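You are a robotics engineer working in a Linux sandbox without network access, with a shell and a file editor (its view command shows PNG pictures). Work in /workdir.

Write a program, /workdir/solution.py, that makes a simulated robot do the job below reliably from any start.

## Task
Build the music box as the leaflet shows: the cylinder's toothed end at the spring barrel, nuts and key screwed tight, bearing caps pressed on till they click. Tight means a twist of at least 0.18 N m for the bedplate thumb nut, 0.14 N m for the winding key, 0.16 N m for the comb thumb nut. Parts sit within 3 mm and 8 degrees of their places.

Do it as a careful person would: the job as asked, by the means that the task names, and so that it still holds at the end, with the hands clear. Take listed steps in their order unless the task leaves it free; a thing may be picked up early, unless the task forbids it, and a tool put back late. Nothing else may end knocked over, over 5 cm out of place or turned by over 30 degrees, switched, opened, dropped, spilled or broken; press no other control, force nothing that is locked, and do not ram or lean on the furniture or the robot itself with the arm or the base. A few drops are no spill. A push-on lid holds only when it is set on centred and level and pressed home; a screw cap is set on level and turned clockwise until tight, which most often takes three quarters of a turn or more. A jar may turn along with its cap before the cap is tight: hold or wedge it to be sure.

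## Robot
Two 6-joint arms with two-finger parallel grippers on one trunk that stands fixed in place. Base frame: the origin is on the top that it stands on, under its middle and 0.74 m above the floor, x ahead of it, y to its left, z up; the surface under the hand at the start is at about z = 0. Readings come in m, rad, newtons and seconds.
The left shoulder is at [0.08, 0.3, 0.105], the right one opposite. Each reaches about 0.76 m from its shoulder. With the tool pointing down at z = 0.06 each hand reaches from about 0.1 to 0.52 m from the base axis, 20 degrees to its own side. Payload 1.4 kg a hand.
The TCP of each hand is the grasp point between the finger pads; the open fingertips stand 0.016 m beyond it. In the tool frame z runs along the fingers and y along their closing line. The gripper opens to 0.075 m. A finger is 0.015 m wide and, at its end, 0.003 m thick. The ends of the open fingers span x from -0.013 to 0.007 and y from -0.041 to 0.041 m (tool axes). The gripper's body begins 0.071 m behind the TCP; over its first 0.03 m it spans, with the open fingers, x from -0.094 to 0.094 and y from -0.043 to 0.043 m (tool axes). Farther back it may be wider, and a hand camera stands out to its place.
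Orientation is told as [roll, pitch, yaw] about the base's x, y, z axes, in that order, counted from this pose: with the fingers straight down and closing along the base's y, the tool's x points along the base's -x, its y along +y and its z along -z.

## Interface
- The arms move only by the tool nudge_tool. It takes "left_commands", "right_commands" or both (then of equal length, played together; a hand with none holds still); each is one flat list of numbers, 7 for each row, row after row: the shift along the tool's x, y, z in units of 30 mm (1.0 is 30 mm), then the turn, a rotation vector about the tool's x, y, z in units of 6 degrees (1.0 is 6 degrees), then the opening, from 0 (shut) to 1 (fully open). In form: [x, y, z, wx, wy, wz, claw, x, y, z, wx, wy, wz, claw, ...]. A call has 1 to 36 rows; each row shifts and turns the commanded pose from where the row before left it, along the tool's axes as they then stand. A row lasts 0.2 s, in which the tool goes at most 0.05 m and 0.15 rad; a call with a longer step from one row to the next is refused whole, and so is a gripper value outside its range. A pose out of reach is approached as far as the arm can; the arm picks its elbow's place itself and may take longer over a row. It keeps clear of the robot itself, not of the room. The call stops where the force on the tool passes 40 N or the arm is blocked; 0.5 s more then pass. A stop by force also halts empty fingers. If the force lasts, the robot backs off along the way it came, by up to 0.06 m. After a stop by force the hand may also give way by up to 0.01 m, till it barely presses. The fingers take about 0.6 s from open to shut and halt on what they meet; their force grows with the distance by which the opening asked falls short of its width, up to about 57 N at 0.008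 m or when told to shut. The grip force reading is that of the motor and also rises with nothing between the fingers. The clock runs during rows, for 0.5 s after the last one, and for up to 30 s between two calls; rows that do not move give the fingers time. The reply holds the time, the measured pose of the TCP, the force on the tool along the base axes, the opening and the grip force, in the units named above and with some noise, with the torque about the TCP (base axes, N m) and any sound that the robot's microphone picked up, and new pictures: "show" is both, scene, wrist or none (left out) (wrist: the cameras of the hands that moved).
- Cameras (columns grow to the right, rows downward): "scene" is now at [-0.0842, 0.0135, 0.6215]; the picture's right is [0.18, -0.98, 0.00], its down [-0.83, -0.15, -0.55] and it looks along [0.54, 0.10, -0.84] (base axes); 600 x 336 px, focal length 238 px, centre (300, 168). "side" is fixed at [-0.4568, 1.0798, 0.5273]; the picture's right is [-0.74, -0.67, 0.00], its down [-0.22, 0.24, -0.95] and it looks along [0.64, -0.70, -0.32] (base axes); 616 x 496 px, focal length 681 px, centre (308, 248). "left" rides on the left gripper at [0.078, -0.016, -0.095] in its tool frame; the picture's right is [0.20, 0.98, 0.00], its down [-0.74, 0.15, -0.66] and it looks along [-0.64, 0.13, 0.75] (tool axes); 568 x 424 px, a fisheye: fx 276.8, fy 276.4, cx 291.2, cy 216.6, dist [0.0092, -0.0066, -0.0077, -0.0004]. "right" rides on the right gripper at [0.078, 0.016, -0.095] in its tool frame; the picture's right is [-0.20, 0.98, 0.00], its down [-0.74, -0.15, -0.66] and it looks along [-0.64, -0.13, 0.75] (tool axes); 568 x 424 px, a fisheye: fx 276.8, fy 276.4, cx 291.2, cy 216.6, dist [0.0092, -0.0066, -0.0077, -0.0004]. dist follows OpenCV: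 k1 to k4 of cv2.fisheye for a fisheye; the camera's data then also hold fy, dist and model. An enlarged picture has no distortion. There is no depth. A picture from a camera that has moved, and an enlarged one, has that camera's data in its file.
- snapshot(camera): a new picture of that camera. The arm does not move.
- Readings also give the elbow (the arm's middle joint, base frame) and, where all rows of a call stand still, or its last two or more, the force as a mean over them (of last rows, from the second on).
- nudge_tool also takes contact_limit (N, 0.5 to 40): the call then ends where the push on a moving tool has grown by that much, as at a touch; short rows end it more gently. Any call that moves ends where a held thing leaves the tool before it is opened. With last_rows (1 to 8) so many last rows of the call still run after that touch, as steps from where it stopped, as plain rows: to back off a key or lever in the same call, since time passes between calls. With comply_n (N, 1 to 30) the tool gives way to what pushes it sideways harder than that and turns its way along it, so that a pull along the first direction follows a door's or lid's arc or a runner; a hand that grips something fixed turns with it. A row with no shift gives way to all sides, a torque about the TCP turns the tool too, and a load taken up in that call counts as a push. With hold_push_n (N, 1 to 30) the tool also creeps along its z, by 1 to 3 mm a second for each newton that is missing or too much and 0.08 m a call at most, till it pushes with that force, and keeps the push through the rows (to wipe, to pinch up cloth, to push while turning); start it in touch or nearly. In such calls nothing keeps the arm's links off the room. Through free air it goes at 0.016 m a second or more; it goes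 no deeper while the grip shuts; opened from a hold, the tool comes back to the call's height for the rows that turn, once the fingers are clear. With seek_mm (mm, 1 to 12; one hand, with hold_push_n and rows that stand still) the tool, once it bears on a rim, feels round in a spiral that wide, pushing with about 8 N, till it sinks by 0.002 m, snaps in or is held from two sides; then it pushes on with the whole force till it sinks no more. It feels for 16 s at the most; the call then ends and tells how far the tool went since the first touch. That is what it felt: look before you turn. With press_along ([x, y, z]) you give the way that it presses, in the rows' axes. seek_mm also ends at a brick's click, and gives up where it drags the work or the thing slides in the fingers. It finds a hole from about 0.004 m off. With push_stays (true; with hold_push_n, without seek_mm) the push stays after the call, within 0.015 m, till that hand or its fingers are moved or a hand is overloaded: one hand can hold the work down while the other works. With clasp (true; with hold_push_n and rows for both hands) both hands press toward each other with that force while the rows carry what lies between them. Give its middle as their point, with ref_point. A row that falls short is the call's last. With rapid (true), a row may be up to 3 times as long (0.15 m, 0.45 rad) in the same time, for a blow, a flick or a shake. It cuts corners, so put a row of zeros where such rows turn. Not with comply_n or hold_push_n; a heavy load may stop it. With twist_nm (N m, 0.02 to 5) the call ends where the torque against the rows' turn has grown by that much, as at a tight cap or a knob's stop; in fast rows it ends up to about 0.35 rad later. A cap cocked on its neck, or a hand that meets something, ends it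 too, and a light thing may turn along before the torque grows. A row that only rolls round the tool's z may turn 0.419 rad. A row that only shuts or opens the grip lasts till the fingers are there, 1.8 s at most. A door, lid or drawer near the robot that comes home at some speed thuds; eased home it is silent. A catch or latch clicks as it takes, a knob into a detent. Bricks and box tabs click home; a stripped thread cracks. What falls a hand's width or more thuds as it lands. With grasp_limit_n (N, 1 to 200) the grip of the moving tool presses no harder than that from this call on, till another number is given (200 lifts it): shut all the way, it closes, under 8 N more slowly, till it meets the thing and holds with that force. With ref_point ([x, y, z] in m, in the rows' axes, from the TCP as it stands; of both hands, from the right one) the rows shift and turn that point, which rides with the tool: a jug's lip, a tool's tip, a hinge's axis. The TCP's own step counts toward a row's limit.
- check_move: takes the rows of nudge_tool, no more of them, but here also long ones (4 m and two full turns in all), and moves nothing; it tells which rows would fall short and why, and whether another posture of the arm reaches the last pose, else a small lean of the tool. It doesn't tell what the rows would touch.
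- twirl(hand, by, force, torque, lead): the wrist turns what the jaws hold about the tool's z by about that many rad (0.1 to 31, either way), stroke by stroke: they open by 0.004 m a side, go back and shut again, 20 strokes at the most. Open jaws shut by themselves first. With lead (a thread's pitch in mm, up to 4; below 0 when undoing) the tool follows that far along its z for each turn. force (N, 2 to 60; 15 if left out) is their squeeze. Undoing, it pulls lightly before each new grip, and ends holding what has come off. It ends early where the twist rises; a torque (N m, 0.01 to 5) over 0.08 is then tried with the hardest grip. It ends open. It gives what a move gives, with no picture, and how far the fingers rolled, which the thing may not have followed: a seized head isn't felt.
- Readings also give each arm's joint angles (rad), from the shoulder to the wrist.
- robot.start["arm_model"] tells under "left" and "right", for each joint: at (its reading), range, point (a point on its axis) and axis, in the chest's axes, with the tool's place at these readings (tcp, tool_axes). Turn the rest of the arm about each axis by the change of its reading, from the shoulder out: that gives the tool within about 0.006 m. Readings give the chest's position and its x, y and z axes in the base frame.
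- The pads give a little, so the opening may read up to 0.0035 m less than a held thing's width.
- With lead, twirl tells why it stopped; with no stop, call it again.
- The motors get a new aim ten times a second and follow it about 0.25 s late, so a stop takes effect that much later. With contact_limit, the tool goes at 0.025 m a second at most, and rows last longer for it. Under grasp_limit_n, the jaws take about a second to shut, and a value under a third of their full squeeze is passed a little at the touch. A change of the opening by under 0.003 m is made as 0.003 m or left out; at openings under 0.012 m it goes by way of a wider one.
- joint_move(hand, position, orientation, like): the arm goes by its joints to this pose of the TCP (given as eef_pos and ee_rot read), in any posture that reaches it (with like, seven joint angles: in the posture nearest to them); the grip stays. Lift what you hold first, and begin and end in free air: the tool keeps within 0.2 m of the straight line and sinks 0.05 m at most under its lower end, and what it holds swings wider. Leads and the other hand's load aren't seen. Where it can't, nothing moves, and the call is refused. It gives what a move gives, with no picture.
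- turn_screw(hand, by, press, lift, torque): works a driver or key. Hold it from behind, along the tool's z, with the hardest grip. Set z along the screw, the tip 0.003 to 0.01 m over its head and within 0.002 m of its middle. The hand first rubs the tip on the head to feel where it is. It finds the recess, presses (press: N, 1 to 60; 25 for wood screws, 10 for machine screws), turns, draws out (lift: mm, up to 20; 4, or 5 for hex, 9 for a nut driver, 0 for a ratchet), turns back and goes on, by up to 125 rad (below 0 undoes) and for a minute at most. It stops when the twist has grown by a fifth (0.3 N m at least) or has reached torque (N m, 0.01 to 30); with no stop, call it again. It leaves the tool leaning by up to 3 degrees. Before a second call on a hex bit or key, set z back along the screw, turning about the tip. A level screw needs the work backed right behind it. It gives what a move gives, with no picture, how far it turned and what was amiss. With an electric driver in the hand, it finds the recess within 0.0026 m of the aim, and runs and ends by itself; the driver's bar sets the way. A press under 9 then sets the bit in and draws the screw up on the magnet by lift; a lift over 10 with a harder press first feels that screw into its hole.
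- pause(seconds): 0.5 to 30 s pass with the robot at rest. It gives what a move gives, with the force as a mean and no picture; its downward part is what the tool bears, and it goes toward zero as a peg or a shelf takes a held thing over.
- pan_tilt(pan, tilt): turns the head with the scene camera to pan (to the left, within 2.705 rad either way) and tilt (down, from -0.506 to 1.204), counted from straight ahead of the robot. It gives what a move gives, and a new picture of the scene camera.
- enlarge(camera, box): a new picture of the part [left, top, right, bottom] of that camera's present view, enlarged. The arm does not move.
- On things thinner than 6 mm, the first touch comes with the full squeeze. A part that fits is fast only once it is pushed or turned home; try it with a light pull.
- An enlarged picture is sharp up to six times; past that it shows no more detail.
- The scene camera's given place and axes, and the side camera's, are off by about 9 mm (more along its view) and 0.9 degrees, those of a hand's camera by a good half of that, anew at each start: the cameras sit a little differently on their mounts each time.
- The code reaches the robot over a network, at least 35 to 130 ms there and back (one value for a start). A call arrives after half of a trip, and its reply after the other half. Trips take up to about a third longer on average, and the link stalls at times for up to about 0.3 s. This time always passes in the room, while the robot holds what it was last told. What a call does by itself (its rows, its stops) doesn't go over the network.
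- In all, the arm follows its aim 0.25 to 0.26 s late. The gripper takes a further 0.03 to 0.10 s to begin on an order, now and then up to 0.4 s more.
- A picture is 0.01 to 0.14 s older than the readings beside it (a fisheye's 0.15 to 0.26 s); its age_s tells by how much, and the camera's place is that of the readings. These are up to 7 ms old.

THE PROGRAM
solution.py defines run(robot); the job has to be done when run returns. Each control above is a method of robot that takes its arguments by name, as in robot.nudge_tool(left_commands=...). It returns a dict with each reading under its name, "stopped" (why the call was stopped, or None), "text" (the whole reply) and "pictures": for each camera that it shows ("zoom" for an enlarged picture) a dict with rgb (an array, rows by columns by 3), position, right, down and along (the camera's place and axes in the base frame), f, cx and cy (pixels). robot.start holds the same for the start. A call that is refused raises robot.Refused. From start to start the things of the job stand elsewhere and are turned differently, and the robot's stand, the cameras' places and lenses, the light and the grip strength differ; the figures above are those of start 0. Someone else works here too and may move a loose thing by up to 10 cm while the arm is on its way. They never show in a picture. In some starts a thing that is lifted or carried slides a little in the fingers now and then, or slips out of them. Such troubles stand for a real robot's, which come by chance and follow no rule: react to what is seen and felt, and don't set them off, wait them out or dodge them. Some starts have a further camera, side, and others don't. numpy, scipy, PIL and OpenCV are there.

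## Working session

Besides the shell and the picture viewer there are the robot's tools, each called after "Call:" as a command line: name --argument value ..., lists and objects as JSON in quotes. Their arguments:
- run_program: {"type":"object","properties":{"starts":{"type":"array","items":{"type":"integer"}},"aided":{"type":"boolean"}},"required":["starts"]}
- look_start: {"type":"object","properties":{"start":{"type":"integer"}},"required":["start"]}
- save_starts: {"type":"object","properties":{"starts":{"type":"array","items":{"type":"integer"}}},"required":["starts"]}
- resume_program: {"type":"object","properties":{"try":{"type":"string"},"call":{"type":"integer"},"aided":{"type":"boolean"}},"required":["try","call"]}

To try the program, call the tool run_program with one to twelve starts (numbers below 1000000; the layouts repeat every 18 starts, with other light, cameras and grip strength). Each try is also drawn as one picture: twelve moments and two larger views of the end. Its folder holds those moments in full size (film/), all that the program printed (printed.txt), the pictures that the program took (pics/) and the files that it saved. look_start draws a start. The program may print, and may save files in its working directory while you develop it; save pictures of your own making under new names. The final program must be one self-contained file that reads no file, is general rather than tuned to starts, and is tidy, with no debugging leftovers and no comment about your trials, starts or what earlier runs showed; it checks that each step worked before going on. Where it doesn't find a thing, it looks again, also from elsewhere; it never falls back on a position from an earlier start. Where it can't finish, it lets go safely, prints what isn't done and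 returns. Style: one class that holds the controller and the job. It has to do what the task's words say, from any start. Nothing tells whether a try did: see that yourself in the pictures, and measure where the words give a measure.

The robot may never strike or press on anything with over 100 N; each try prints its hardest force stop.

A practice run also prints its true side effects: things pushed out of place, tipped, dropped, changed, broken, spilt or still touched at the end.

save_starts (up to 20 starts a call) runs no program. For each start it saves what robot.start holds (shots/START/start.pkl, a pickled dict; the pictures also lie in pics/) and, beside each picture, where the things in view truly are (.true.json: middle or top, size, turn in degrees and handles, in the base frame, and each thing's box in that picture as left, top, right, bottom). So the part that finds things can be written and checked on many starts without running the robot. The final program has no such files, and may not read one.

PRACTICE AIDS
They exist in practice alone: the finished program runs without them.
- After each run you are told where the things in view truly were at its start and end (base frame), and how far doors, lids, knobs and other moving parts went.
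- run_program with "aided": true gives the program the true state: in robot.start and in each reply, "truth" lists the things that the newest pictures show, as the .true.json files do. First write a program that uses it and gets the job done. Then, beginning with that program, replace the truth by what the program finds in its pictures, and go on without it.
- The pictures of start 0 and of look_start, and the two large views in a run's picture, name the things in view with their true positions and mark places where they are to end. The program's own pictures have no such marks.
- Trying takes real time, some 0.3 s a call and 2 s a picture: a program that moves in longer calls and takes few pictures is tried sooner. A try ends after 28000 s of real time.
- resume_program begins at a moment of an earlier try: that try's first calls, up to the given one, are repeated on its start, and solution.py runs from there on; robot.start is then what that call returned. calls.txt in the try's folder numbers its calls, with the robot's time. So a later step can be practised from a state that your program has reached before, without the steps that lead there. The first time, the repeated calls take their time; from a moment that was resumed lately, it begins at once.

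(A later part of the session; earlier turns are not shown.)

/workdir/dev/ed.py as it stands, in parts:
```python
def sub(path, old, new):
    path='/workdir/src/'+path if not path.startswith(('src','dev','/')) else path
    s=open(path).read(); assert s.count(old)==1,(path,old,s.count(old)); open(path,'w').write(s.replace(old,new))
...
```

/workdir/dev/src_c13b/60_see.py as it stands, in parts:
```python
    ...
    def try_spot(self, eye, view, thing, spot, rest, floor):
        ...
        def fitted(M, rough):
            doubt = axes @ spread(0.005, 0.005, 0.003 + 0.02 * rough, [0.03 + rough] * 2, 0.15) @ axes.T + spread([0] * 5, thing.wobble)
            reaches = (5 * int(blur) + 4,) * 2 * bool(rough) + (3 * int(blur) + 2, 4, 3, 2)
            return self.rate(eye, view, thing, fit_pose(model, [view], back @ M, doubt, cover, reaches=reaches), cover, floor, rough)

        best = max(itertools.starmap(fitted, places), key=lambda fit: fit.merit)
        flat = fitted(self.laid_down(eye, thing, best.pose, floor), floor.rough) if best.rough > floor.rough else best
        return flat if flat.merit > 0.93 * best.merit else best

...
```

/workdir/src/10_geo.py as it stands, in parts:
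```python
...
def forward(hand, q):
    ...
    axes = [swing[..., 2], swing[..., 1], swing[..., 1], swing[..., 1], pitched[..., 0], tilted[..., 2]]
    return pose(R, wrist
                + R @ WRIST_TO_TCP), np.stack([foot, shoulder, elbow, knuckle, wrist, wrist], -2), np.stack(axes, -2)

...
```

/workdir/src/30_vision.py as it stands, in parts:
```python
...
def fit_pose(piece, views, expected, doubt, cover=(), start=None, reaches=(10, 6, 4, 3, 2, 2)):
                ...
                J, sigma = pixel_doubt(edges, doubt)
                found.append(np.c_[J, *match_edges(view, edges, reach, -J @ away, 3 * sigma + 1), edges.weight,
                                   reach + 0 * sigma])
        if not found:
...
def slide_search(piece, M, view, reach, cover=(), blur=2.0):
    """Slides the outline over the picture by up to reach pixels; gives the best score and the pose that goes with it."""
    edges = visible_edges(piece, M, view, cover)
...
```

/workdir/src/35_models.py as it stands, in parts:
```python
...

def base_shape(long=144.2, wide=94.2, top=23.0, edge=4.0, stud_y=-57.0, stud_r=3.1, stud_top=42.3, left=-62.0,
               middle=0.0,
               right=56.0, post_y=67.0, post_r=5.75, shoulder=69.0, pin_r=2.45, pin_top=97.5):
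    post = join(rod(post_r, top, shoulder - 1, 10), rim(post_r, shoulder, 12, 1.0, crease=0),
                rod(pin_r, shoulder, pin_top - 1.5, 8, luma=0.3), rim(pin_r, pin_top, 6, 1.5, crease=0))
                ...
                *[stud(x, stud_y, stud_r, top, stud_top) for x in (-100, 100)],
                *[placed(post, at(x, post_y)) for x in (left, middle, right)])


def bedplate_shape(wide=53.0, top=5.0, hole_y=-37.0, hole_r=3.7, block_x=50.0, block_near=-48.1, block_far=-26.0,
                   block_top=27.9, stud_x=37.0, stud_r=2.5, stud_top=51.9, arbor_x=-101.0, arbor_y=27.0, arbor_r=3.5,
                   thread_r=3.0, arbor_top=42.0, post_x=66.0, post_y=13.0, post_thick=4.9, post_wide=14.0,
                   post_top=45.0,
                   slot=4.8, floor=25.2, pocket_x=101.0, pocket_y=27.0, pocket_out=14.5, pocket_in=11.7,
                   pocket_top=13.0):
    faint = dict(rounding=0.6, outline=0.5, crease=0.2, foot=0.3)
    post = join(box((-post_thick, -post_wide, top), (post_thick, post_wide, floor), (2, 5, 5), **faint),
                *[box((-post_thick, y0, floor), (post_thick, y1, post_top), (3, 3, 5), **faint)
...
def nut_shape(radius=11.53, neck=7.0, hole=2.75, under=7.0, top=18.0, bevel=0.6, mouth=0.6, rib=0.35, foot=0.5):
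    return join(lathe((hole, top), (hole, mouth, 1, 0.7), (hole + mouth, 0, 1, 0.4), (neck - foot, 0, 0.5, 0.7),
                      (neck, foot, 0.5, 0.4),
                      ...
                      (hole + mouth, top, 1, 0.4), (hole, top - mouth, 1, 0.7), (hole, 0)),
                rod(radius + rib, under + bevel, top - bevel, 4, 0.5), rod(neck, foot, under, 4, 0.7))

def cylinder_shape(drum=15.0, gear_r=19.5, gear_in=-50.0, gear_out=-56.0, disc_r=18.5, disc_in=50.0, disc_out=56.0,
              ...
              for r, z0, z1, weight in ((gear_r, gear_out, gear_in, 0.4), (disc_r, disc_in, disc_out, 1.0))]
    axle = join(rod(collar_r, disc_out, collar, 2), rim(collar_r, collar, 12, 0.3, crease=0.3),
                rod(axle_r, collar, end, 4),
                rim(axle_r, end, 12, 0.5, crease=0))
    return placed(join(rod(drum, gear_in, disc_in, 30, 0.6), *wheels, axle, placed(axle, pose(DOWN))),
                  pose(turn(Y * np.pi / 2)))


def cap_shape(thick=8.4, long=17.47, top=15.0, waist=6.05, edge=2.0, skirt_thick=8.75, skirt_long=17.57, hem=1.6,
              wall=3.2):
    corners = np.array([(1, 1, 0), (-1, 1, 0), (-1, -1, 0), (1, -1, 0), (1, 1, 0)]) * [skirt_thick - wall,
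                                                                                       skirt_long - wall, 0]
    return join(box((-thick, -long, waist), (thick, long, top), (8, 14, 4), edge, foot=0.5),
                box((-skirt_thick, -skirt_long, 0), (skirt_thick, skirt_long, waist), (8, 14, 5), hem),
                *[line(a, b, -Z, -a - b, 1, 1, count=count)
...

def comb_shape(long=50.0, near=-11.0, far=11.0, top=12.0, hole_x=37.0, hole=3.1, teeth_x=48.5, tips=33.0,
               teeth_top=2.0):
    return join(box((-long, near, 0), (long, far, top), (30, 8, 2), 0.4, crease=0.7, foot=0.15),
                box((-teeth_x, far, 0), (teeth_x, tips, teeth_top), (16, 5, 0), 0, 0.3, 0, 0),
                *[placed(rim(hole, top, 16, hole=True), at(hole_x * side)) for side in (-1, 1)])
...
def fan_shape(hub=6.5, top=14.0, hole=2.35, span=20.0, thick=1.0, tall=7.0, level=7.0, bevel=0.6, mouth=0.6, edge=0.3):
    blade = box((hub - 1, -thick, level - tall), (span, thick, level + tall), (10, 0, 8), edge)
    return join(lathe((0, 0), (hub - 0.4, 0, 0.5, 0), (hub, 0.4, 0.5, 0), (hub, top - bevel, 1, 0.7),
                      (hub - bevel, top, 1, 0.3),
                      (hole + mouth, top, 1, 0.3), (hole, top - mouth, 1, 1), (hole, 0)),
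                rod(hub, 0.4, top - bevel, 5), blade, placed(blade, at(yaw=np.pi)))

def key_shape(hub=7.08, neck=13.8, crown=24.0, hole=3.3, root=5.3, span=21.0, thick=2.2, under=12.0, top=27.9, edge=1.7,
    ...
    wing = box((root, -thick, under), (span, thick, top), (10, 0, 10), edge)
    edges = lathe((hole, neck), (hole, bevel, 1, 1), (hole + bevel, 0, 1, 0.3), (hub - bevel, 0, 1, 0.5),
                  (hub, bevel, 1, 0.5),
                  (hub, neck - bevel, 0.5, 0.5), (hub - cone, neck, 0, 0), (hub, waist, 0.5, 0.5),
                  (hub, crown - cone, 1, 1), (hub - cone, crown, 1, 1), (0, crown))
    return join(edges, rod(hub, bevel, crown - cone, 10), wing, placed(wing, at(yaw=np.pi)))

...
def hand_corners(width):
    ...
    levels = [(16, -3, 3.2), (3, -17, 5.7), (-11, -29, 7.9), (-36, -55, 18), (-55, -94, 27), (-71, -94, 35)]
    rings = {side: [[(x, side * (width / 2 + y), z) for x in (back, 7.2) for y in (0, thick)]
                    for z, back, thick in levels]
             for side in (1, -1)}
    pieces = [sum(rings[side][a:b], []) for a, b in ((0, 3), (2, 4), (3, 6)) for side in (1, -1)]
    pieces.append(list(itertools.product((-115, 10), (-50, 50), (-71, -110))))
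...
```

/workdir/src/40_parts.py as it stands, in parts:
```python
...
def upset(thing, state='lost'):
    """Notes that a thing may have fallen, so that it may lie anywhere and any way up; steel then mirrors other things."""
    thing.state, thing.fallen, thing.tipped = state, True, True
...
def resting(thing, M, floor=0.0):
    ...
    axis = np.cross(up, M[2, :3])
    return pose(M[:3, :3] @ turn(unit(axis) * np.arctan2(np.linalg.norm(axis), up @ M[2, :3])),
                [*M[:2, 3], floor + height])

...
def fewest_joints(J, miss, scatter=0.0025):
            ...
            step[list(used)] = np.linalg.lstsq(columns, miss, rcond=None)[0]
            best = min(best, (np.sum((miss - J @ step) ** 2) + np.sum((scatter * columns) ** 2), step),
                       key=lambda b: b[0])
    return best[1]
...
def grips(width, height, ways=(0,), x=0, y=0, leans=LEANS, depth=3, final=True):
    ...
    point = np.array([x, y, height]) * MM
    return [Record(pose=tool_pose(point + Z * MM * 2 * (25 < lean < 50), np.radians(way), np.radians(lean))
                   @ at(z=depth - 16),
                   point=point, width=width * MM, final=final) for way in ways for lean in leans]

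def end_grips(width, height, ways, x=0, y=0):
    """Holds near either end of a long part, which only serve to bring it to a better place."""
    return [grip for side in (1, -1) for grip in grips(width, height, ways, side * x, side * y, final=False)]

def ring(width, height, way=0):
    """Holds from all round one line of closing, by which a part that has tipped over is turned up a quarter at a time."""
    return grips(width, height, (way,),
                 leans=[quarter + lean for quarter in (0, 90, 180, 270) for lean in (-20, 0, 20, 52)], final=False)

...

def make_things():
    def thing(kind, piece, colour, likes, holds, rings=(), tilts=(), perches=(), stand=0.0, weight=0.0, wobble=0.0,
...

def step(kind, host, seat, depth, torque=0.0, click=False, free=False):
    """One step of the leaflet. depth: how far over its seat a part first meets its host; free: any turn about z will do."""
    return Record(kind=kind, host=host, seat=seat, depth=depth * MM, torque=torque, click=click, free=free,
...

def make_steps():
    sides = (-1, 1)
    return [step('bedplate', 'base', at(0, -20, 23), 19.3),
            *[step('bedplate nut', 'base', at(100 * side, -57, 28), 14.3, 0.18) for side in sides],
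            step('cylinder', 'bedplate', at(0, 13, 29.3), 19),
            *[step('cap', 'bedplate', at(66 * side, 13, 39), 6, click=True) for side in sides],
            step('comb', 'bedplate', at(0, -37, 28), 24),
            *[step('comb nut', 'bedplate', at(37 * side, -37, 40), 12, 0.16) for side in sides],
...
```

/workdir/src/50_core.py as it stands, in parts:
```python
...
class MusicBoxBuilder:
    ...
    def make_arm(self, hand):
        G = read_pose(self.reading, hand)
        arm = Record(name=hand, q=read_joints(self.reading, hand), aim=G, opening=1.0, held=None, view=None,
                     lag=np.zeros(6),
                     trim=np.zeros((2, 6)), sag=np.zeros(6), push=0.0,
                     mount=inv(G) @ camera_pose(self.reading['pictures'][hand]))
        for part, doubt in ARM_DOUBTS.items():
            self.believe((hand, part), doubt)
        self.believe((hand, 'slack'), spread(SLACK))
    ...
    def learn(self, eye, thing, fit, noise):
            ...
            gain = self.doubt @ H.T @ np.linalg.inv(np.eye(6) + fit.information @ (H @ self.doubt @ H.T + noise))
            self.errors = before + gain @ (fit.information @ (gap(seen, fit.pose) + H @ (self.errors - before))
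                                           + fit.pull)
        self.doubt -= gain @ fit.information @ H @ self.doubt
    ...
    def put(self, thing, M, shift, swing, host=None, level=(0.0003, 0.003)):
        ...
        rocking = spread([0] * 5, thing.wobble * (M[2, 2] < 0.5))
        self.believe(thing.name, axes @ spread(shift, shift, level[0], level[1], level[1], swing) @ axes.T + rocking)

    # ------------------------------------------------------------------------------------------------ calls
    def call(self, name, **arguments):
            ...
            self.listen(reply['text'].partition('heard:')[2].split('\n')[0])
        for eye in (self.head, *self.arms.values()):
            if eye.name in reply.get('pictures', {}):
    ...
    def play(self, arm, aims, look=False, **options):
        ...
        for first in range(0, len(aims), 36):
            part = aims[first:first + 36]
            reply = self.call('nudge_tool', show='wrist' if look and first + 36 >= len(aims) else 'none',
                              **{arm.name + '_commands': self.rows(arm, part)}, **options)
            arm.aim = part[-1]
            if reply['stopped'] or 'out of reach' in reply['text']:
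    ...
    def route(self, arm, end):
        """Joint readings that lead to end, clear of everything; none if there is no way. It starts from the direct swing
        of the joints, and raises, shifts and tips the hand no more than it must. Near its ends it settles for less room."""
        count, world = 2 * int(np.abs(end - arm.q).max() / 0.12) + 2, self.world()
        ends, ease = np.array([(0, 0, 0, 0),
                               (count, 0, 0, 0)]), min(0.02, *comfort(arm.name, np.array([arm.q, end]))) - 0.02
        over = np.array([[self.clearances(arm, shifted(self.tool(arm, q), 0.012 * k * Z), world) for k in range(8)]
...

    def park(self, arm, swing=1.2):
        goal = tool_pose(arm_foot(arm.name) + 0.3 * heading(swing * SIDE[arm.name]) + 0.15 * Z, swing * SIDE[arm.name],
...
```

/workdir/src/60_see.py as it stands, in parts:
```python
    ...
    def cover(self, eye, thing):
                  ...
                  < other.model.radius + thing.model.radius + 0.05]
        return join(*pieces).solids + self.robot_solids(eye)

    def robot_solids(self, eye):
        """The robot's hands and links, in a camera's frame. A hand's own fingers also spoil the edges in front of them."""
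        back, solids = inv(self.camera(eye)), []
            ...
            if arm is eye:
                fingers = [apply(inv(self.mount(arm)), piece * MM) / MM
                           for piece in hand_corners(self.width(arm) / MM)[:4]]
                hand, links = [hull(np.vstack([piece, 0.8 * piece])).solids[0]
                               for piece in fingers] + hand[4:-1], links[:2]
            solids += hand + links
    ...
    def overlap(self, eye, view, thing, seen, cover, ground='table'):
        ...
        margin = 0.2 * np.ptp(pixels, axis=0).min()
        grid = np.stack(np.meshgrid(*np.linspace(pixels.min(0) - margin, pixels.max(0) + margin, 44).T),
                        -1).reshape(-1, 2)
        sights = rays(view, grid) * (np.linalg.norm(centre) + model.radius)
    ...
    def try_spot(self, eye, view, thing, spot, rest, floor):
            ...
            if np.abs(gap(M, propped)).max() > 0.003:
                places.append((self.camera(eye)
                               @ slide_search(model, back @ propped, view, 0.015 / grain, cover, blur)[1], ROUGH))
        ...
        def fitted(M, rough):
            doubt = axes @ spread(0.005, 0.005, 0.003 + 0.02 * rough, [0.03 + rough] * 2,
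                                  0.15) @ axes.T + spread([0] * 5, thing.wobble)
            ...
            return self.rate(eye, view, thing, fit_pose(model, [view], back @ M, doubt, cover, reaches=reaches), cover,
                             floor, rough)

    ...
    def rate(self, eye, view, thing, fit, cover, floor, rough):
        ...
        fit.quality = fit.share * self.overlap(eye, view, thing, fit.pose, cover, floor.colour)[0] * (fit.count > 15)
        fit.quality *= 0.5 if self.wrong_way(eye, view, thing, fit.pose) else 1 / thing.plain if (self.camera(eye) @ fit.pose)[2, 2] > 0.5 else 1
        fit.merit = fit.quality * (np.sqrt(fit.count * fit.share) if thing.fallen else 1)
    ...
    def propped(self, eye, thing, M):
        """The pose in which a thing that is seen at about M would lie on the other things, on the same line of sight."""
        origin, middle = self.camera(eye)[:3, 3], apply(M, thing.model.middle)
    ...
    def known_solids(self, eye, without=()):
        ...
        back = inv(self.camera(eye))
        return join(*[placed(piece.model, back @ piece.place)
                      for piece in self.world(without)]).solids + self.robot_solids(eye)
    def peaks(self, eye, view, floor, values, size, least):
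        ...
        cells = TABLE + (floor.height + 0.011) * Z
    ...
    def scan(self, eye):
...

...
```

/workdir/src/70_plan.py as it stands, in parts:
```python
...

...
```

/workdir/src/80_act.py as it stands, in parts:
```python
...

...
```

```bash
cd /workdir/dev && cat > tidy1.py <<'E'
from ed import *
import re
def fix(f, first, last, new):
    """replace from the line holding `first` through the line holding `last`"""
    p='/workdir/src/'+f; s=open(p).read(); assert s.count(first)==1,(f,first,s.count(first))
    i=s.index(first); j=s.index(last,i)+len(last); i=s.rfind('\n',0,i)+1; j=s.index('\n',j-1)+1
    open(p,'w').write(s[:i]+new.lstrip('\n').rstrip(' ')+s[j:])
fix('10_geo.py','return pose(R, wrist\n','np.stack(axes, -2)','''
    points = [foot, shoulder, elbow, knuckle, wrist, wrist]
    return pose(R, wrist + R @ WRIST_TO_TCP), np.stack(points, -2), np.stack(axes, -2)
''')
fix('30_vision.py','found.append(np.c_[J, *match_edges','reach + 0 * sigma])','''
                offset, clear = match_edges(view, edges, reach, -J @ away, 3 * sigma + 1)
                found.append(np.c_[J, offset, clear, edges.weight, np.full(len(J), float(reach))])
''')
sub('30_vision.py','"""Slides the outline over the picture by up to reach pixels; gives the best score and the pose that goes with it."""','"""Slides the outline over the picture by up to reach pixels; gives the best score and its pose."""')
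fix('35_models.py','def base_shape(','pin_top=97.5):','''
def base_shape(long=144.2, wide=94.2, top=23.0, edge=4.0, stud_y=-57.0, stud_r=3.1, stud_top=42.3,
               post_xs=(-62, 0, 56), post_y=67.0, post_r=5.75, shoulder=69.0, pin_r=2.45, pin_top=97.5):
''')
sub('35_models.py','for x in (left, middle, right)]','for x in post_xs]')
fix('35_models.py','def bedplate_shape(','pocket_top=13.0):','''
def bedplate_shape(wide=53.0, top=5.0, hole_y=-37.0, hole_r=3.7,
                   block_x=50.0, block_near=-48.1, block_far=-26.0, block_top=27.9,
                   stud_x=37.0, stud_r=2.5, stud_top=51.9,
                   arbor_x=-101.0, arbor_y=27.0, arbor_r=3.5, thread_r=3.0, arbor_top=42.0,
                   post_x=66.0, post_y=13.0, post_thick=4.9, post_wide=14.0, post_top=45.0, slot=4.8, floor=25.2,
                   pocket_x=101.0, pocket_y=27.0, pocket_out=14.5, pocket_in=11.7, pocket_top=13.0):
''')
fix('35_models.py','return join(lathe((hole, top), (hole, mouth','rod(neck, foot, under, 4, 0.7))','''
    edges = lathe((hole, top), (hole, mouth, 1, 0.7), (hole + mouth, 0, 1, 0.4),
                  (neck - foot, 0, 0.5, 0.7), (neck, foot, 0.5, 0.4), (neck, under, 0, 0.5),
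                  (radius - bevel, under, 0.7, 0.4), (radius, under + bevel, 0.7, 0.4),
                  (radius, top - bevel, 1, 0.4), (radius - bevel, top, 1, 0.7),
                  (hole + mouth, top, 1, 0.4), (hole, top - mouth, 1, 0.7), (hole, 0))
    return join(edges, rod(radius + rib, under + bevel, top - bevel, 4, 0.5), rod(neck, foot, under, 4, 0.7))
''')
fix('35_models.py','axle = join(rod(collar_r','pose(turn(Y * np.pi / 2)))','''
    axle = join(rod(collar_r, disc_out, collar, 2), rim(collar_r, collar, 12, 0.3, crease=0.3),
                rod(axle_r, collar, end, 4), rim(axle_r, end, 12, 0.5, crease=0))
    upright = join(rod(drum, gear_in, disc_in, 30, 0.6), *wheels, axle, placed(axle, pose(DOWN)))
    return placed(upright, pose(turn(Y * np.pi / 2)))
''')
fix('35_models.py','def cap_shape(','skirt_long - wall, 0]','''
def cap_shape(thick=8.4, long=17.47, top=15.0, waist=6.05, edge=2.0,
              skirt_thick=8.75, skirt_long=17.57, hem=1.6, wall=3.2):
    pocket = [skirt_thick - wall, skirt_long - wall, 0]
    corners = np.array([(1, 1, 0), (-1, 1, 0), (-1, -1, 0), (1, -1, 0), (1, 1, 0)]) * pocket
''')
fix('35_models.py','def comb_shape(','teeth_top=2.0):','''
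def comb_shape(long=50.0, near=-11.0, far=11.0, top=12.0, hole_x=37.0, hole=3.1,
               teeth_x=48.5, tips=33.0, teeth_top=2.0):
''')
fix('35_models.py','return join(lathe((0, 0), (hub - 0.4','placed(blade, at(yaw=np.pi)))','''
    edges = lathe((0, 0), (hub - 0.4, 0, 0.5, 0), (hub, 0.4, 0.5, 0), (hub, top - bevel, 1, 0.7),
                  (hub - bevel, top, 1, 0.3), (hole + mouth, top, 1, 0.3), (hole, top - mouth, 1, 1), (hole, 0))
    return join(edges, rod(hub, 0.4, top - bevel, 5), blade, placed(blade, at(yaw=np.pi)))
''')
fix('35_models.py','edges = lathe((hole, neck)','(0, crown))','''
    edges = lathe((hole, neck), (hole, bevel, 1, 1), (hole + bevel, 0, 1, 0.3), (hub - bevel, 0, 1, 0.5),
                  (hub, bevel, 1, 0.5), (hub, neck - bevel, 0.5, 0.5), (hub - cone, neck, 0, 0),
                  (hub, waist, 0.5, 0.5), (hub, crown - cone, 1, 1), (hub - cone, crown, 1, 1), (0, crown))
''')
fix('35_models.py','    rings = {side: [[(x, side','for side in (1, -1)}','''
    rings = {side: [[(x, side * (width / 2 + y), z) for x in (back, 7.2) for y in (0, thick)]
                    for z, back, thick in levels] for side in (1, -1)}
''')
sub('40_parts.py','"""Notes that a thing may have fallen, so that it may lie anywhere and any way up; steel then mirrors other things."""','"""Notes that a thing may have fallen and may lie anywhere, any way up; steel then mirrors other things."""')
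sub('40_parts.py','"""Holds from all round one line of closing, by which a part that has tipped over is turned up a quarter at a time."""','"""Holds from all round one line of closing, by which a tipped part is turned up a quarter at a time."""')
sub('40_parts.py','"""One step of the leaflet. depth: how far over its seat a part first meets its host; free: any turn about z will do."""','"""One step of the leaflet. depth: how far over its seat a part meets its host; free: any turn about z will do."""')
fix('40_parts.py','return pose(M[:3, :3] @ turn(unit(axis)','floor + height])','''
    tip = turn(unit(axis) * np.arctan2(np.linalg.norm(axis), up @ M[2, :3]))
    return pose(M[:3, :3] @ tip, [*M[:2, 3], floor + height])
''')
fix('40_parts.py','best = min(best, (np.sum((miss','key=lambda b: b[0])','''
            error = np.sum((miss - J @ step) ** 2) + np.sum((scatter * columns) ** 2)
            if error < best[0]:
                best = error, step
''')
fix('40_parts.py','return [Record(pose=tool_pose(point + Z * MM * 2','for lean in leans]','''
    poses = [tool_pose(point + Z * MM * 2 * (25 < lean < 50), np.radians(way), np.radians(lean)) @ at(z=depth - 16)
             for way in ways for lean in leans]
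    return [Record(pose=G, point=point, width=width * MM, final=final) for G in poses]
''')
fix('40_parts.py','return grips(width, height, (way,),\n','final=False)','''
    leans = [quarter + lean for quarter in (0, 90, 180, 270) for lean in (-20, 0, 20, 52)]
    return grips(width, height, (way,), leans=leans, final=False)
''')
between('40_parts.py','def make_things():','def step(kind','''def part(kind, piece, colour, likes, holds, rings=(), tilts=(), perches=(),
         stand=0.0, weight=0.0, wobble=0.0, plain=1.0):
    """A thing of the job. likes: the turns that leave it looking the same; rings: its holds when it lies tipped;
    tilts: the turns about x and y, in degrees, by which it rests on the table other than upright; perches: those from
    which it falls upright; wobble: how far it may rock when it lies tipped; plain: how much of its outline shows,
    compared with other things."""
    model = solid_model(piece)

    def fitting(some):
        return [grip for grip in some if distance(open_hand(grip), grip.pose, model, at()) > 0]

    def on_table(some):
        poses = [pose(turn(np.radians([*tilt, 0]))) for tilt in some]
        return [shifted(M, -Z * apply(M, model.points)[:, 2].min()) for M in poses]

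    return Record(kind=kind, model=model, colour=colour, likes=likes, grips=fitting(holds), rings=fitting(rings),
                  rests=[at(z=stand), *on_table(tilts)], perches=on_table(perches), weight=weight, wobble=wobble,
                  plain=plain, tipped=kind == 'key', fallen=False, state='lost', host=None, home=None, tries=0)


def make_things():
    def nut(kind, piece, colour, width, tilt):
        return part(kind, piece, colour, yaws(24), grips(width, 11), ring(width, 9.5) + by_ends(18, width / 2),
                    [(tilt, 0), (90, 0), (180, 0)])

    def bell(size, radius, tilt):
        by_knob = ring(14, 23.5) + grips(14, 23.5, leans=(tilt - 38, 50 - tilt), final=False)
        return part(size + ' bell', bell_shape(radius), 'steel', yaws(24), grips(14, 21),
                    by_knob + ring(2 * radius, 1.5), [(tilt, 0), (180, 0)], [(42, 0)])

    rolls = pose(spin(0, np.radians(np.arange(0, 360, 15))))
    by_wings = (grips(42, 21, (90,), leans=(55, -55, 70, -70, 90, -90, 110, -110, 125, -125), depth=4.5, final=False)
                + grips(42, 21, (90,), leans=(-41,), depth=1.5, final=False))
    things = [part('base', base_shape(), 'wood', yaws(1), [], stand=6),
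              part('bedplate', bedplate_shape(), 'tan', yaws(1), grips(22, 12, (0, 180), y=-37), weight=8.0),
              part('cylinder', cylinder_shape(), 'brass', rolls,
                   grips(30, -3, (0, 180)) + end_grips(30, -3, (0, 180), 30), stand=18.4),
              part('comb', comb_shape(), 'steel', yaws(1), grips(22, 7.5, (0, 180)) + end_grips(22, 7.5, (0, 180), 35)),
              part('governor', governor_shape(), 'black', yaws(4), grips(22, 18), ring(22, 15), [(90, 0)]),
              part('barrel', barrel_shape(), 'orange', yaws(24), grips(44, 9), ring(44, 12), [(90, 0)]),
              part('fan', fan_shape(), 'brass', yaws(2), grips(13, 7) + grips(40, 7, (90,), final=False),
                   ring(40, 7, 90), [(90, 0)], wobble=0.2),
              part('key', key_shape(), 'steel', yaws(2), grips(14, 17),
                   by_wings + by_ends(26, 7), [(90, 0)], wobble=0.1, plain=0.6)]
    for _ in range(2):
        things += [nut('bedplate nut', nut_shape(13.0, 7.3, 3.33), 'black', 26, 51),
                   nut('comb nut', nut_shape(), 'brass', 23, 57),
                   part('cap', cap_shape(), 'red', yaws(2),
                        grips(17, 8, (90,)) + grips(35, 8) + end_grips(17, 8, (90,), y=10),
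                        ring(17, 7.5, 90) + ring(35, 7.5), [(0, 90), (90, 0), (180, 0)])]
    things += [bell('large', 25, 131), bell('middle', 21.5, 125), bell('small', 18, 118)]
    for number, thing in enumerate(things):
        thing.name = (thing.kind, number)
    return things


''')
sub('50_core.py',"for part, doubt in ARM_DOUBTS.items():\n            self.believe((hand, part), doubt)","for source, doubt in ARM_DOUBTS.items():\n            self.believe((hand, source), doubt)")
sub('90_job.py',"for part, doubt in ARM_DOUBTS.items():\n                        self.unsettle((arm.name, part), doubt / 4)","for source, doubt in ARM_DOUBTS.items():\n                        self.unsettle((arm.name, source), doubt / 4)")
sub('50_core.py',"""            part = aims[first:first + 36]""","""            batch = aims[first:first + 36]""")
sub('50_core.py',"self.rows(arm, part)}","self.rows(arm, batch)}")
sub('50_core.py',"arm.aim = part[-1]","arm.aim = batch[-1]")
fix('50_core.py',"arm = Record(name=hand","['pictures'][hand]))",'''
        arm = Record(name=hand, q=read_joints(self.reading, hand), aim=G, opening=1.0, held=None, view=None,
                     lag=np.zeros(6), trim=np.zeros((2, 6)), sag=np.zeros(6), push=0.0,
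                     mount=inv(G) @ camera_pose(self.reading['pictures'][hand]))
''')
fix('50_core.py',"self.errors = before + gain","+ fit.pull)",'''
            surprise = gap(seen, fit.pose) + H @ (self.errors - before)
            self.errors = before + gain @ (fit.information @ surprise + fit.pull)
''')
fix('50_core.py',"ends, ease = np.array(","- 0.02",'''
        ends = np.array([(0, 0, 0, 0), (count, 0, 0, 0)])
        ease = min(0.02, *comfort(arm.name, np.array([arm.q, end]))) - 0.02
''')
fix('50_core.py','"""Joint readings that lead to end','less room."""','''
        """Joint readings that lead to end, clear of everything; none if there is no way. It starts from the direct
        swing of the joints, and raises, shifts and tips the hand no more than it must. Near its ends it settles for
        less room."""
''')
fix('50_core.py',"def park(self, arm, swing=1.2):","    0.2)",'''
    def park(self, arm):
        swing = 1.2 * SIDE[arm.name]
        goal = tool_pose(arm_foot(arm.name) + 0.3 * heading(swing) + 0.15 * Z, swing, 0.2)
''')
sub('60_see.py',"A hand's own fingers also spoil the edges in front of them.","Its own fingers also spoil the edges in front of them.")
fix('60_see.py',"fingers = [apply(inv(self.mount(arm))","links[:2]",'''
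                fingers = apply(inv(self.mount(arm)), np.array(hand_corners(self.width(arm) / MM)[:4], object)) / MM
''') if False else None
fix('60_see.py',"hand, links = [hull(","links[:2]",'''
                hand = [hull(np.vstack([piece, 0.8 * piece])).solids[0] for piece in fingers] + hand[4:-1]
                links = links[:2]
''')
fix('60_see.py',"grid = np.stack(np.meshgrid(","reshape(-1, 2)",'''
        marks = np.linspace(pixels.min(0) - margin, pixels.max(0) + margin, 44).T
        grid = np.stack(np.meshgrid(*marks), -1).reshape(-1, 2)
''')
fix('60_see.py',"places.append((self.camera(eye)","ROUGH))",'''
                start = slide_search(model, back @ propped, view, 0.015 / grain, cover, blur)[1]
                places.append((self.camera(eye) @ start, ROUGH))
''')
fix('60_see.py',"doubt = axes @ spread(0.005, 0.005","floor, rough)",'''
            doubt = axes @ spread(0.005, 0.005, 0.003 + 0.02 * rough, [0.03 + rough] * 2, 0.15) @ axes.T
            doubt += spread([0] * 5, thing.wobble)
            reaches = (5 * int(blur) + 4,) * 2 * bool(rough) + (3 * int(blur) + 2, 4, 3, 2)
            fit = fit_pose(model, [view], back @ M, doubt, cover, reaches=reaches)
            return self.rate(eye, view, thing, fit, cover, floor, rough)
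''')
fix('60_see.py',"fit.quality *= 0.5 if","> 0.5 else 1",'''
        if self.wrong_way(eye, view, thing, fit.pose):
            fit.quality *= 0.5
        elif (self.camera(eye) @ fit.pose)[2, 2] > 0.5:
            fit.quality /= thing.plain
''')
sub('60_see.py','"""The pose in which a thing that is seen at about M would lie on the other things, on the same line of sight."""','"""The pose in which a thing seen at about M would lie on the other things, on the same line of sight."""')
sub('60_see.py','"""The places over a floor, best first, at which a view has a patch of high values that nothing known accounts for."""','"""The places over a floor, best first, where a view has high values that nothing known accounts for."""')
sub('60_see.py','''"""Reachable tool poses, with their joint readings, from which the hand's camera sees point above its fingers."""''','''"""Reachable tool poses, with their joint readings, from which the hand's camera sees point well."""''')
fix('60_see.py',"return join(*[placed(piece.model, back @ piece.place)","self.robot_solids(eye)",'''
        found = join(*[placed(piece.model, back @ piece.place) for piece in self.world(without)])
        return found.solids + self.robot_solids(eye)
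''')
fix('60_see.py',"spots = spots[:3] if near is None","[:1]",'''
        if near is not None:
            spots = spots[np.linalg.norm(spots - near, axis=1) < thing.model.radius + 0.005][:1]
''')
sub('60_see.py',"        fits = [self.try_spot(eye, view, thing, spot, rest, floor) for spot in spots for rest","        fits = [self.try_spot(eye, view, thing, spot, rest, floor) for spot in spots[:3] for rest")
fix('60_see.py',"lost = [thing for thing in self.lost() if thing is not self.bedplate","not floor.height)]",'''
                lost = [thing for thing in self.lost()
                        if thing is not self.bedplate and (thing.fallen or not floor.height)]
''')
fix('60_see.py',"if self.travel(arm, min(options","look=True):",'''
            G, _ = min(options, key=lambda option: abs(option[1][5] - roll) + abs(option[1][4]))
            if self.travel(arm, G, look=True):
''')
fix('60_see.py',"yield from self.look_round(self.middle(thing if","(0.24, 0.3))",'''
                    last_place = self.middle(thing if len(pans) == 2 else self.base)
                    yield from self.look_round(last_place * [1, 1, 0.3], (0.24, 0.3))
''')
fix('60_see.py',"if self.travel(arm, tool_pose(arm_foot(arm.name) + 0.28","True):",'''
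                    G = tool_pose(arm_foot(arm.name) + 0.28 * heading(swing) + 0.15 * Z, swing + twist, 0.3)
                    if self.travel(arm, G, look=True):
''')
fix('60_see.py',"for thing in sorted([thing for thing in self.things if thing.state == 'loose']","-thing.model.radius):",'''
        loose = [thing for thing in self.things if thing.state == 'loose']
        for thing in sorted(loose, key=lambda thing: -thing.model.radius):
''')
fix('60_see.py',"            def cost(option):","else None, 0.7)",'''
            costs = [abs(q[5] - roll) + abs(q[1:4].sum() - np.pi + pitch) + 8 * np.linalg.norm(G[:3, 3] - middle)
                     for G, q in options]
            if options and self.travel(arm, options.pop(int(np.argmin(costs)))[0], look=True):
                fingers = self.zoom(arm, apply(self.tool(arm), [0, 0, -0.01])) if roll == 0 else None
                self.measure(arm, None, fingers, 0.7)
''')
fix('70_plan.py',"room = np.min([comfort(arm.name, q)","np.inf)",'''
            rooms = [comfort(arm.name, self.joints_for(arm, move(held))).clip(least) for move in moves]
            room, leaning = np.min([comfort(arm.name, q), *rooms], axis=0), 0.5 * q[:, 4] ** 2 + 6 * (1 + held[:, 2, 2])
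            cost[fine] = np.where(room > 0.015, 0.1 / room.clip(0.015) + leaning, np.inf)
''')
fix('70_plan.py',"return 1.5 * self.effort(","steep.repeat(2, 1)",'''
        effort = self.effort(grasps, seats, [lambda G: shifted(G, Z * (step.depth + 0.01))], -1)
        return 1.5 * effort + 2 * steep.repeat(2, 1)
''')
fix('70_plan.py',"order = np.argsort(-(np.minimum","[good])",'''
        worth = np.minimum(room, 0.07) + 0.05 * (out.max(0) < 0.5) - 0.1 * np.abs(out.min(0) - 0.33)
        order = np.argsort(-worth[good])
''')
fix('70_plan.py',"costs = [np.vstack([self.picking","for grip, _ in holds]]",'''
        costs = [np.vstack([self.picking(grasps, lying[0], slew) + 15 * abs(slew) for slew in slews]),
                 *self.picking(grasps, lying)[1:],
                 self.seating(step, grasps, seats) + [0 if grip.final else np.inf for grip, _ in holds]]
''')
fix('70_plan.py',"cost += (1 + thing.weight)","seats[0, :3, 3]))",'''
            detour = np.linalg.norm(place - lying[0, 0, :3, 3]) + np.linalg.norm(place - seats[0, :3, 3])
            cost += (1 + thing.weight) * detour
''')
fix('70_plan.py',"return total.min(), [Record(","visits[1::2])]",'''
                carries = [Record(grip=holds[hold][0], arm=holds[hold][1], like=thing.likes[like % len(thing.likes)],
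                                  slew=slews[like], goal=places[end][variant], last=end == len(lying))
                           for (_, like, hold), (end, variant, _) in zip(visits[::2], visits[1::2])]
                return total.min(), carries
''')
fix('70_plan.py',"costs[place][like, hold] += self.crowding","if place == 0 else 0)",'''
                given, slew = place in (0, len(lying)), slews[like] if place == 0 else 0
                costs[place][like, hold] += self.crowding(thing, holds[hold][0], places[place][like], given, slew)
''')
fix('80_act.py',"thought = self.search_fit(","   cover)",'''
        doubt = H @ self.doubt @ H.T + spread([0.001] * 3, [0.02] * 3)
        thought = self.search_fit(thing.model, close, seen, doubt, cover)
''')
fix('80_act.py',"self.hold(arm, thing, inv(before)","free=False)",'''
        taken = Record(pose=carry.like @ grip.pose, width=max(width, grip.width))
        self.hold(arm, thing, inv(before) @ self.place_of(thing), taken)
        lifted = self.within_reach(arm, shifted(self.tool(arm), lift * Z))
        self.drive(arm, self.line_to(arm, lifted), 0.4, look=True, free=False)
''')
fix('80_act.py',"self.believe(thing.name,\n","thing.wobble))",'''
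        play = spread(0.0015 * factor, 0.0004, 0.0015 * factor, 0.015, 0.025 * factor, 0.015)
        self.believe(thing.name, frame @ play @ frame.T + spread([0] * 5, thing.wobble))
''')
fix('80_act.py',"self.drive(arm, self.line_to(arm, self.within_reach(arm, self.tool(arm) @ at(z=-back / MM)))","free=False)",'''
        clear = self.within_reach(arm, self.tool(arm) @ at(z=-30))
        self.drive(arm, self.line_to(arm, clear), 0.5, look=True, free=False)
''')
sub('80_act.py',"def let_go(self, arm, width, back=0.03):","def let_go(self, arm, width):")
fix('80_act.py',"if self.offset(arm, seat)[2] > mouth and all(","(3, 6)):",'''
        if (self.offset(arm, seat)[2] > mouth
                and all(self.bear(arm, arm.held.weight + force, seat) > mouth for force in (3, 6))):
''')
fix('80_act.py',"self.put(thing, shifted(self.seats(step, thing)[variant]","(0.0015, 0.02))",'''
        seated = shifted(self.seats(step, thing)[variant], Z * step.stop)
        self.put(thing, seated, 0.001, 0.03, self.first(step.host), (0.0015, 0.02))
''')
fix('80_act.py',"self.drive(arm, self.line_to(arm, shifted(seat, Z * (step.depth + 0.012))","True, False)",'''
            lifted = shifted(seat, Z * (step.depth + 0.012)) @ inv(self.in_hand(arm))
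            self.drive(arm, self.line_to(arm, lifted), 0.3, look=True, free=False)
''')
fix('80_act.py',"return np.mean(rooms) - 0.3","- 0.33)",'''
            out = min(np.linalg.norm(middle + 0.04 * way - arm_foot(hand)) for hand in SIDE)
            return np.mean(rooms) - 0.3 * abs(out - 0.33)
''')
fix('80_act.py',"for way, lean, twist, arm in itertools.product(","self.arms.values()):",'''
        leans, twists = (0, 0.4, -0.3, -0.65), (0, 0.8, -0.8, 1.6, -1.6)
        for way, lean, twist, arm in itertools.product(ways, leans, twists, self.arms.values()):
''')
fix('80_act.py',"path = shifted(start, np.array(","0.03 * Z]))",'''
            path = shifted(start, np.array([(0, 30), (0, 0), (15, 0), (30, 0), (45, 0), (30, 30)]) @ [way, Z] * MM)
''')
fix('80_act.py',"            if lift or not stroke:\n","return self.failed(arm, self.turning_pose(thing, start))",'''
            if not self.clasp(arm, thing, start, lift or not stroke):
                return False
''')
fix('80_act.py',"tight = near and not free","step.torque + 0.2)",'''
            tight = near and not free and self.tighten(arm, thing, arc, step.torque + 0.2)
''')
fix('80_act.py',"step.rise, thing.home = step.rise - sunk","yaw - before)",'''
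            step.rise -= sunk
            thing.home = nudged(thing.home, self.error(thing.name)) @ at(0, 0, -sunk / MM, yaw - before)
''')
sub('80_act.py',"def tighten(self, arm, thing, start, end, torque):","def tighten(self, arm, thing, arc, torque):")
sub('80_act.py',"np.arange(start, end - 0.1, -0.06)[1:14]","np.arange(self.yaw_of(arm, arc.mean()), arc[-1] - 0.1, -0.06)[1:14]")
sub('80_act.py',"    def screw(self, step):",'''    def clasp(self, arm, thing, yaw, from_above):
        """Shuts the fingers on a nut or the key for one stroke. False, with the hand drawn off, if they missed it."""
        goal, width = self.turning_pose(thing, yaw), thing.grips[0].width
        if from_above:
            self.settle(arm, shifted(goal, HEADROOM * Z), within=(0.003, 0.003, 0.005, 0.05, 0.05, 0.1))
            self.drive(arm, self.line_to(arm, goal), 0.7)
        if self.settle(arm, goal, within=(0.003, 0.003, 0.002, 0.04, 0.04, 0.2), tries=3) < 3:
            self.grip(arm, 0)
            if self.width(arm) > width - 0.005:
                return True
        self.let_go(arm, width - 0.002)
        return self.failed(arm, goal)

    def screw(self, step):''')
sub('90_job.py','"""Keeps at a step until it is done. When the failures mount up, the arm that had the last is calibrated afresh."""','"""Keeps at a step until it is done. When failures mount up, the arm that had the last is calibrated afresh."""')
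E
python3 tidy1.py; cd ..; awk 'length($0)>120{print FILENAME":"FNR": "length($0)": "$0}' src/*.py; python3 dev/build.py; python3 -c "import ast;ast.parse(open('solution.py').read())"; sed -n '/def arc/,$p' src/80_act.py; grep -n "park(\|let_go(" src/*.py dev/harness.py 2>/dev/null | cut -c1-130
```

```text
    def arc(self, arm, thing):
        """The longest run of yaws, clockwise, through which a hand can turn a thing."""
        toward = np.arctan2(*(self.middle(thing) - arm_foot(arm.name))[1::-1])
        options, world = toward + np.arange(2.0, -2.01, -0.1), self.world([thing])
        poses = np.array([self.turning_pose(thing, yaw) for yaw in options])
        low, high = (comfort(arm.name, self.joints_for(arm, shifted(poses, z * Z))) for z in (0, HEADROOM))
        good = (low > 0.06) & (high > 0.03)
        good[good] = [self.clearances(arm, G, world, thing.grips[0].width + 0.01).min() > 0.002 for G in poses[good]]
        runs = [list(run) for fine, run in itertools.groupby(range(len(good)), good.__getitem__) if fine]
        return options[max(runs, key=len, default=[])]

    def roll(self, arm, thing, yaws, pace, lift=False, **options):
        """Takes the tool round a thing through the yaws; with lift, it first rises clear of it."""
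        poses = [self.turning_pose(thing, yaw, HEADROOM * lift) for yaw in yaws]
        if lift:
            self.drive(arm, self.line_to(arm, poses[0]), 0.7, free=False)
        route = self.joints_for(arm, np.array(poses))
        return self.drive(arm, route, pace, free=False, **options, **({'rapid': True} if pace > 1 else {}))

    def yaw_of(self, arm, near):
        G = self.tool(arm)
        return near + np.angle(complex(G[1, 1], -G[0, 1]) * np.exp(-1j * near))

    def twist(self, arm):
        return self.reading[arm.name + '_torque'][2]

    def wings(self, thing, arc):
        """The yaw at which to grip next: the arc's first, or the first one in line with the wings of the key. Where
        the arc is short, that may lie a little before it; the closing fingers then turn the key the rest of the way."""
        if thing.kind != 'key':
            return arc[0]
        first = max(arc[0] + 0.15, arc[-1] + np.pi + 0.15)
        return first - (first - np.arctan2(*self.place_of(thing)[1::-1, 0])) % np.pi

    def clasp(self, arm, thing, yaw, from_above):
        """Shuts the fingers on a nut or the key for one stroke. False, with the hand drawn off, if they missed it."""
        goal, width = self.turning_pose(thing, yaw), thing.grips[0].width
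        if from_above:
            self.settle(arm, shifted(goal, HEADROOM * Z), within=(0.003, 0.003, 0.005, 0.05, 0.05, 0.1))
            self.drive(arm, self.line_to(arm, goal), 0.7)
        if self.settle(arm, goal, within=(0.003, 0.003, 0.002, 0.04, 0.04, 0.2), tries=3) < 3:
            self.grip(arm, 0)
            if self.width(arm) > width - 0.005:
                return True
        self.let_go(arm, width - 0.002)
        return self.failed(arm, goal)

    def screw(self, step):
        """Turns a nut or the key home, stroke by stroke. True once it has borne well over its torque on its seat."""
        thing, width = step.thing, step.thing.grips[0].width
        arm, arc = max([(arm, self.arc(arm, thing)) for arm in self.arms.values()], key=lambda pair: len(pair[1]))
        if len(arc) < 6:
            return False
        self.clear_way(arm)
        arm.opening, lift, yaw = (width + 0.014) / FULL_OPENING, thing.kind == 'key', None
        for stroke in range(int(70 / (0.1 * len(arc)))):
            look, start = lift or stroke % 3 == 0 or step.rise < 0.0015, min(self.wings(thing, arc), arc[0] + 0.1)
            if stroke:
                self.roll(arm, thing, np.linspace(yaw, start, 30), 3, lift, look=look)
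            elif not self.travel(arm, self.turning_pose(thing, start, HEADROOM), look=True):
                return False
            if look:
                self.put(thing, nudged(thing.home, self.error(thing.name)), 0.0004, 0.15, thing.host, (0.002, 0.01))
                if not self.sits(arm, step):
                    return False
            yaw, before = start, self.wings(thing, arc)
            start = min(before, arc[0] + 0.1)
            if abs(start - yaw) > 0.25:
                continue
            if not self.clasp(arm, thing, start, lift or not stroke):
                return False
            start, near = self.yaw_of(arm, start), step.rise < 0.0012
            end = start - np.pi if lift and start - np.pi > arc[-1] else arc[-1]
            free = self.roll(arm, thing, np.linspace(start, end, 30)[1:], 0.8 if near else 3, twist_nm=0.25)
            tight = near and not free and self.tighten(arm, thing, arc, step.torque + 0.2)
            yaw = self.yaw_of(arm, arc.mean())
            sunk = (before - yaw) / (2 * np.pi) * PITCH
            step.rise -= sunk
            thing.home = nudged(thing.home, self.error(thing.name)) @ at(0, 0, -sunk / MM, yaw - before)
            self.error(thing.name)[:] = 0
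            if tight:
                self.let_go(arm, width - 0.002)
                return True
            self.grip(arm, width + 0.014)
        return False

    def tighten(self, arm, thing, arc, torque):
        """Turns on in small steps until the wrist has felt torque twice running."""
        felt = []
        for yaw in np.arange(self.yaw_of(arm, arc.mean()), arc[-1] - 0.1, -0.06)[1:14]:
            self.roll(arm, thing, [yaw], 0.6)
            felt.append(self.twist(arm))
            if min(felt[-2:]) > torque and len(felt) > 1:
                self.roll(arm, thing, [self.yaw_of(arm, yaw) + 0.01], 0.6)
                return True
        return False
src/50_core.py:295:    def park(self, arm):
src/60_see.py:325:                self.park(arm)
src/80_act.py:46:                self.park(other)
src/80_act.py:69:            self.let_go(arm, grip.width)
src/80_act.py:82:            self.let_go(arm, grip.width)
src/80_act.py:125:    def let_go(self, arm, width):
src/80_act.py:238:        self.let_go(arm, carry.grip.width)
src/80_act.py:308:        self.let_go(arm, arm.grip.width)
src/80_act.py:388:        self.let_go(arm, width - 0.002)
src/80_act.py:425:                self.let_go(arm, width - 0.002)
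src/90_job.py:77:            self.park(arm)
```

```bash
cd /workdir; python3 - <<'E'
import re
p='/workdir/src/40_parts.py'; s=open(p).read()
i=s.index('def step(kind'); 
s=s[:i]+'''def make_steps():
    def step(kind, host, seat, depth, torque=0.0, click=False, free=False):
        """One step of the leaflet. depth: how far over its seat a part meets its host; free: any turn will do."""
        return Record(kind=kind, host=host, seat=seat, depth=depth * MM, torque=torque, click=click, free=free,
                      stop=0.006 if torque else 0.004 if click else 0.0, thing=None, rise=None, done=False)

'''+s[s.index('    sides = (-1, 1)',i):]
open(p,'w').write(s)
E
python3 dev/build.py; cat > dev/eq.py <<'E'
import numpy as np,types
def load(p):
    g={}; exec(open(p).read(),g); return g
a,b=load('/workdir/dev/clean_c13_pre.py'),load('/workdir/solution.py')
def same(x,y,w):
    if isinstance(x,types.SimpleNamespace):
        assert set(vars(x))==set(vars(y)),w
        for k in vars(x): same(getattr(x,k),getattr(y,k),w+'.'+k)
    elif isinstance(x,(list,tuple)):
        assert len(x)==len(y),w
        for i,(u,v) in enumerate(zip(x,y)): same(u,v,w+'[%d]'%i)
    elif isinstance(x,np.ndarray): assert np.allclose(x,y,atol=1e-12),w
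    else: assert x==y,w
same(a['make_things'](),b['make_things'](),'things'); same(a['make_steps'](),b['make_steps'](),'steps')
same(a['finger_edges'](40),b['finger_edges'](40),'f'); same(a['hand_model'](40),b['hand_model'](40),'h')
q=np.random.rand(5,6); same(a['forward']('left',q),b['forward']('left',q),'fw')
J=np.random.rand(6,6)*300; m=np.random.rand(6)*5; same(a['fewest_joints'](J,m),b['fewest_joints'](J,m),'fj')
print('same')
E
python3 dev/eq.py; python3 dev/build.py x_full; python3 -W ignore dev/h5.py; (python3 -W ignore dev/fake.py 4 8 16 > /tmp/f1.txt 2>&1 & python3 -W ignore dev/h7.py | head -3 | sed 's/np.float64//g'; wait; cat /tmp/f1.txt); ls dev/*.py | wc -l; grep -n "def " dev/harness.py dev/dev*.py 2>/dev/null | head -50
```

```text
same
050_start2710 1169 comb thought q 0.26 share 0.98 n 114 merit 2.7 tilt [0. 0. 0. 0. 0. 0.] 0.0
   best q 0.71 share 0.98 n 111 merit 7.4 turned 0.00 shift 0.1 rough 0.00
050_start2712 1552 fan thought q 0.79 share 0.92 n 75 merit 6.6 tilt [ 0.    0.    0.   -0.    0.    0.25] 0.0
   best q 0.17 share 0.24 n 105 merit 0.8 turned 1.48 shift 5.1 rough 0.00
   best q 0.78 share 0.91 n 75 merit 6.5 turned 0.02 shift 2.5 rough 0.00
050_start2712 1554 fan thought q 0.79 share 0.91 n 75 merit 6.6 tilt [ 0.    0.    0.   -0.    0.    0.25] 0.0
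   best q 0.16 share 0.22 n 105 merit 0.8 turned 1.49 shift 4.7 rough 0.00
   best q 0.78 share 0.91 n 75 merit 6.5 turned 0.02 shift 2.9 rough 0.00
050_start2717 522 cylinder thought q 0.30 share 0.72 n 105 merit 2.6 tilt [ 0.  0.  0. -0.  0.  0.] 0.0
   best q 0.44 share 0.75 n 92 merit 3.7 turned 0.01 shift 0.5 rough 0.00
[-0.371 -4.661] 0.11 cost 36.3 [('l', 0.042, -0.55, (0.0)), ('l', 0.042, 0.0, (1.0)), ('l', 0.014, 0.0, (1.0))] shove 1 0.4s [0, 0]
[-0.475 -6.678] 0.09 cost 40.4 [('l', 0.042, -0.55, (0.0)), ('l', 0.042, 0.0, (1.0)), ('l', 0.014, 0.0, (1.0))] shove 1 0.5s [0, 0]
[5.52  0.735] 0.03 cost 23.3 [('l', 0.026000000000000002, 0.0, (0.0)), ('l', 0.042, 0.0, (1.0)), ('l', 0.014, 0.0, (1.0))] shove 1 0.5s [1, 0]
4 27s (14) path 86 z 106/183 cylinder: l40; key: l0 l55 l0 /3.8
8 30s (20) path 86 z 122/326 bedplate: l30 T4 l10 T4; governor: r30 Slew l0; key: l0 l55 l0 /3.8
16 20s (11) path 73 z 109/189 key: l35 Slew l55 l0 /3.8; middle bell: l40
117
dev/harness.py:7:def note(*a): print('[%d]' % NOW.n, *a, file=TXT, flush=True)
dev/harness.py:9:def nm(t): return '%s#%d' % t.name if t else 'fingers'
dev/harness.py:10:def dict_first(t, T=make_things()):
dev/harness.py:13:    def __init__(self, robot):
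dev/harness.py:15:    def call(self, name, **kw):
dev/harness.py:30:    def snap(self, e):
dev/harness.py:34:    def search_fit(self, *a):
dev/harness.py:36:    def learn(self, eye, thing, fit, noise):
dev/harness.py:41:    def measure(self, eye, thing, *a, **k):
dev/harness.py:45:    def note_found(self, eye, thing, fit):
dev/harness.py:47:    def try_spot(self, eye, view, thing, spot, rest, floor):
dev/harness.py:51:    def recheck(self, eye):
dev/harness.py:55:    def travel(self, arm, goal, *a, **k):
dev/harness.py:59:    def settle(self, arm, goal, *a, **k):
dev/harness.py:62:    def choose(self, step):
dev/harness.py:65:    def lower(self, arm, step, v):
dev/harness.py:67:    def do(self, step):
dev/harness.py:71:    def advance(self, step):
dev/harness.py:76:    def survey(self):
dev/harness.py:80:    def set_down(self, arm, step):
dev/harness.py:82:    def shove(self, thing):
dev/harness.py:84:    def inspect(self, step):
dev/harness.py:86:    def screw(self, step):
dev/harness.py:88:    def failed(self, arm, G):
dev/harness.py:90:    def line_up(self, *a):
dev/harness.py:92:    def bear(self, arm, f, seat):
dev/harness.py:94:    def sits(self, arm, step, *a):
dev/harness.py:96:    def roll(self, arm, *a, **k):
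dev/harness.py:100:    def take(self, thing, c):
dev/harness.py:102:    def save(self, name=None):
dev/harness.py:112:    def resume(cls, robot, run, n):
dev/harness.py:120:    def force(self, arm): return np.r_[self.reading[arm.name + '_wrist_force'], self.reading[arm.name + '_torque']]
dev/harness.py:121:def truth_pose(t, thing):
dev/harness.py:125:def use_truth(s, truth, sig=0.002):
```

```bash
cd /workdir/dev && python3 - <<'E'
from ed import *
sub('90_job.py',"except Stuck as reason:","except (Stuck, self.robot.Refused, ValueError) as reason:")
E
cd ..; python3 dev/build.py; cp solution.py dev/clean_c13a.py; rm -rf dev/src_c13c; cp -r src dev/src_c13c; grep -c "dev harness" solution.py
```

```text
0
```

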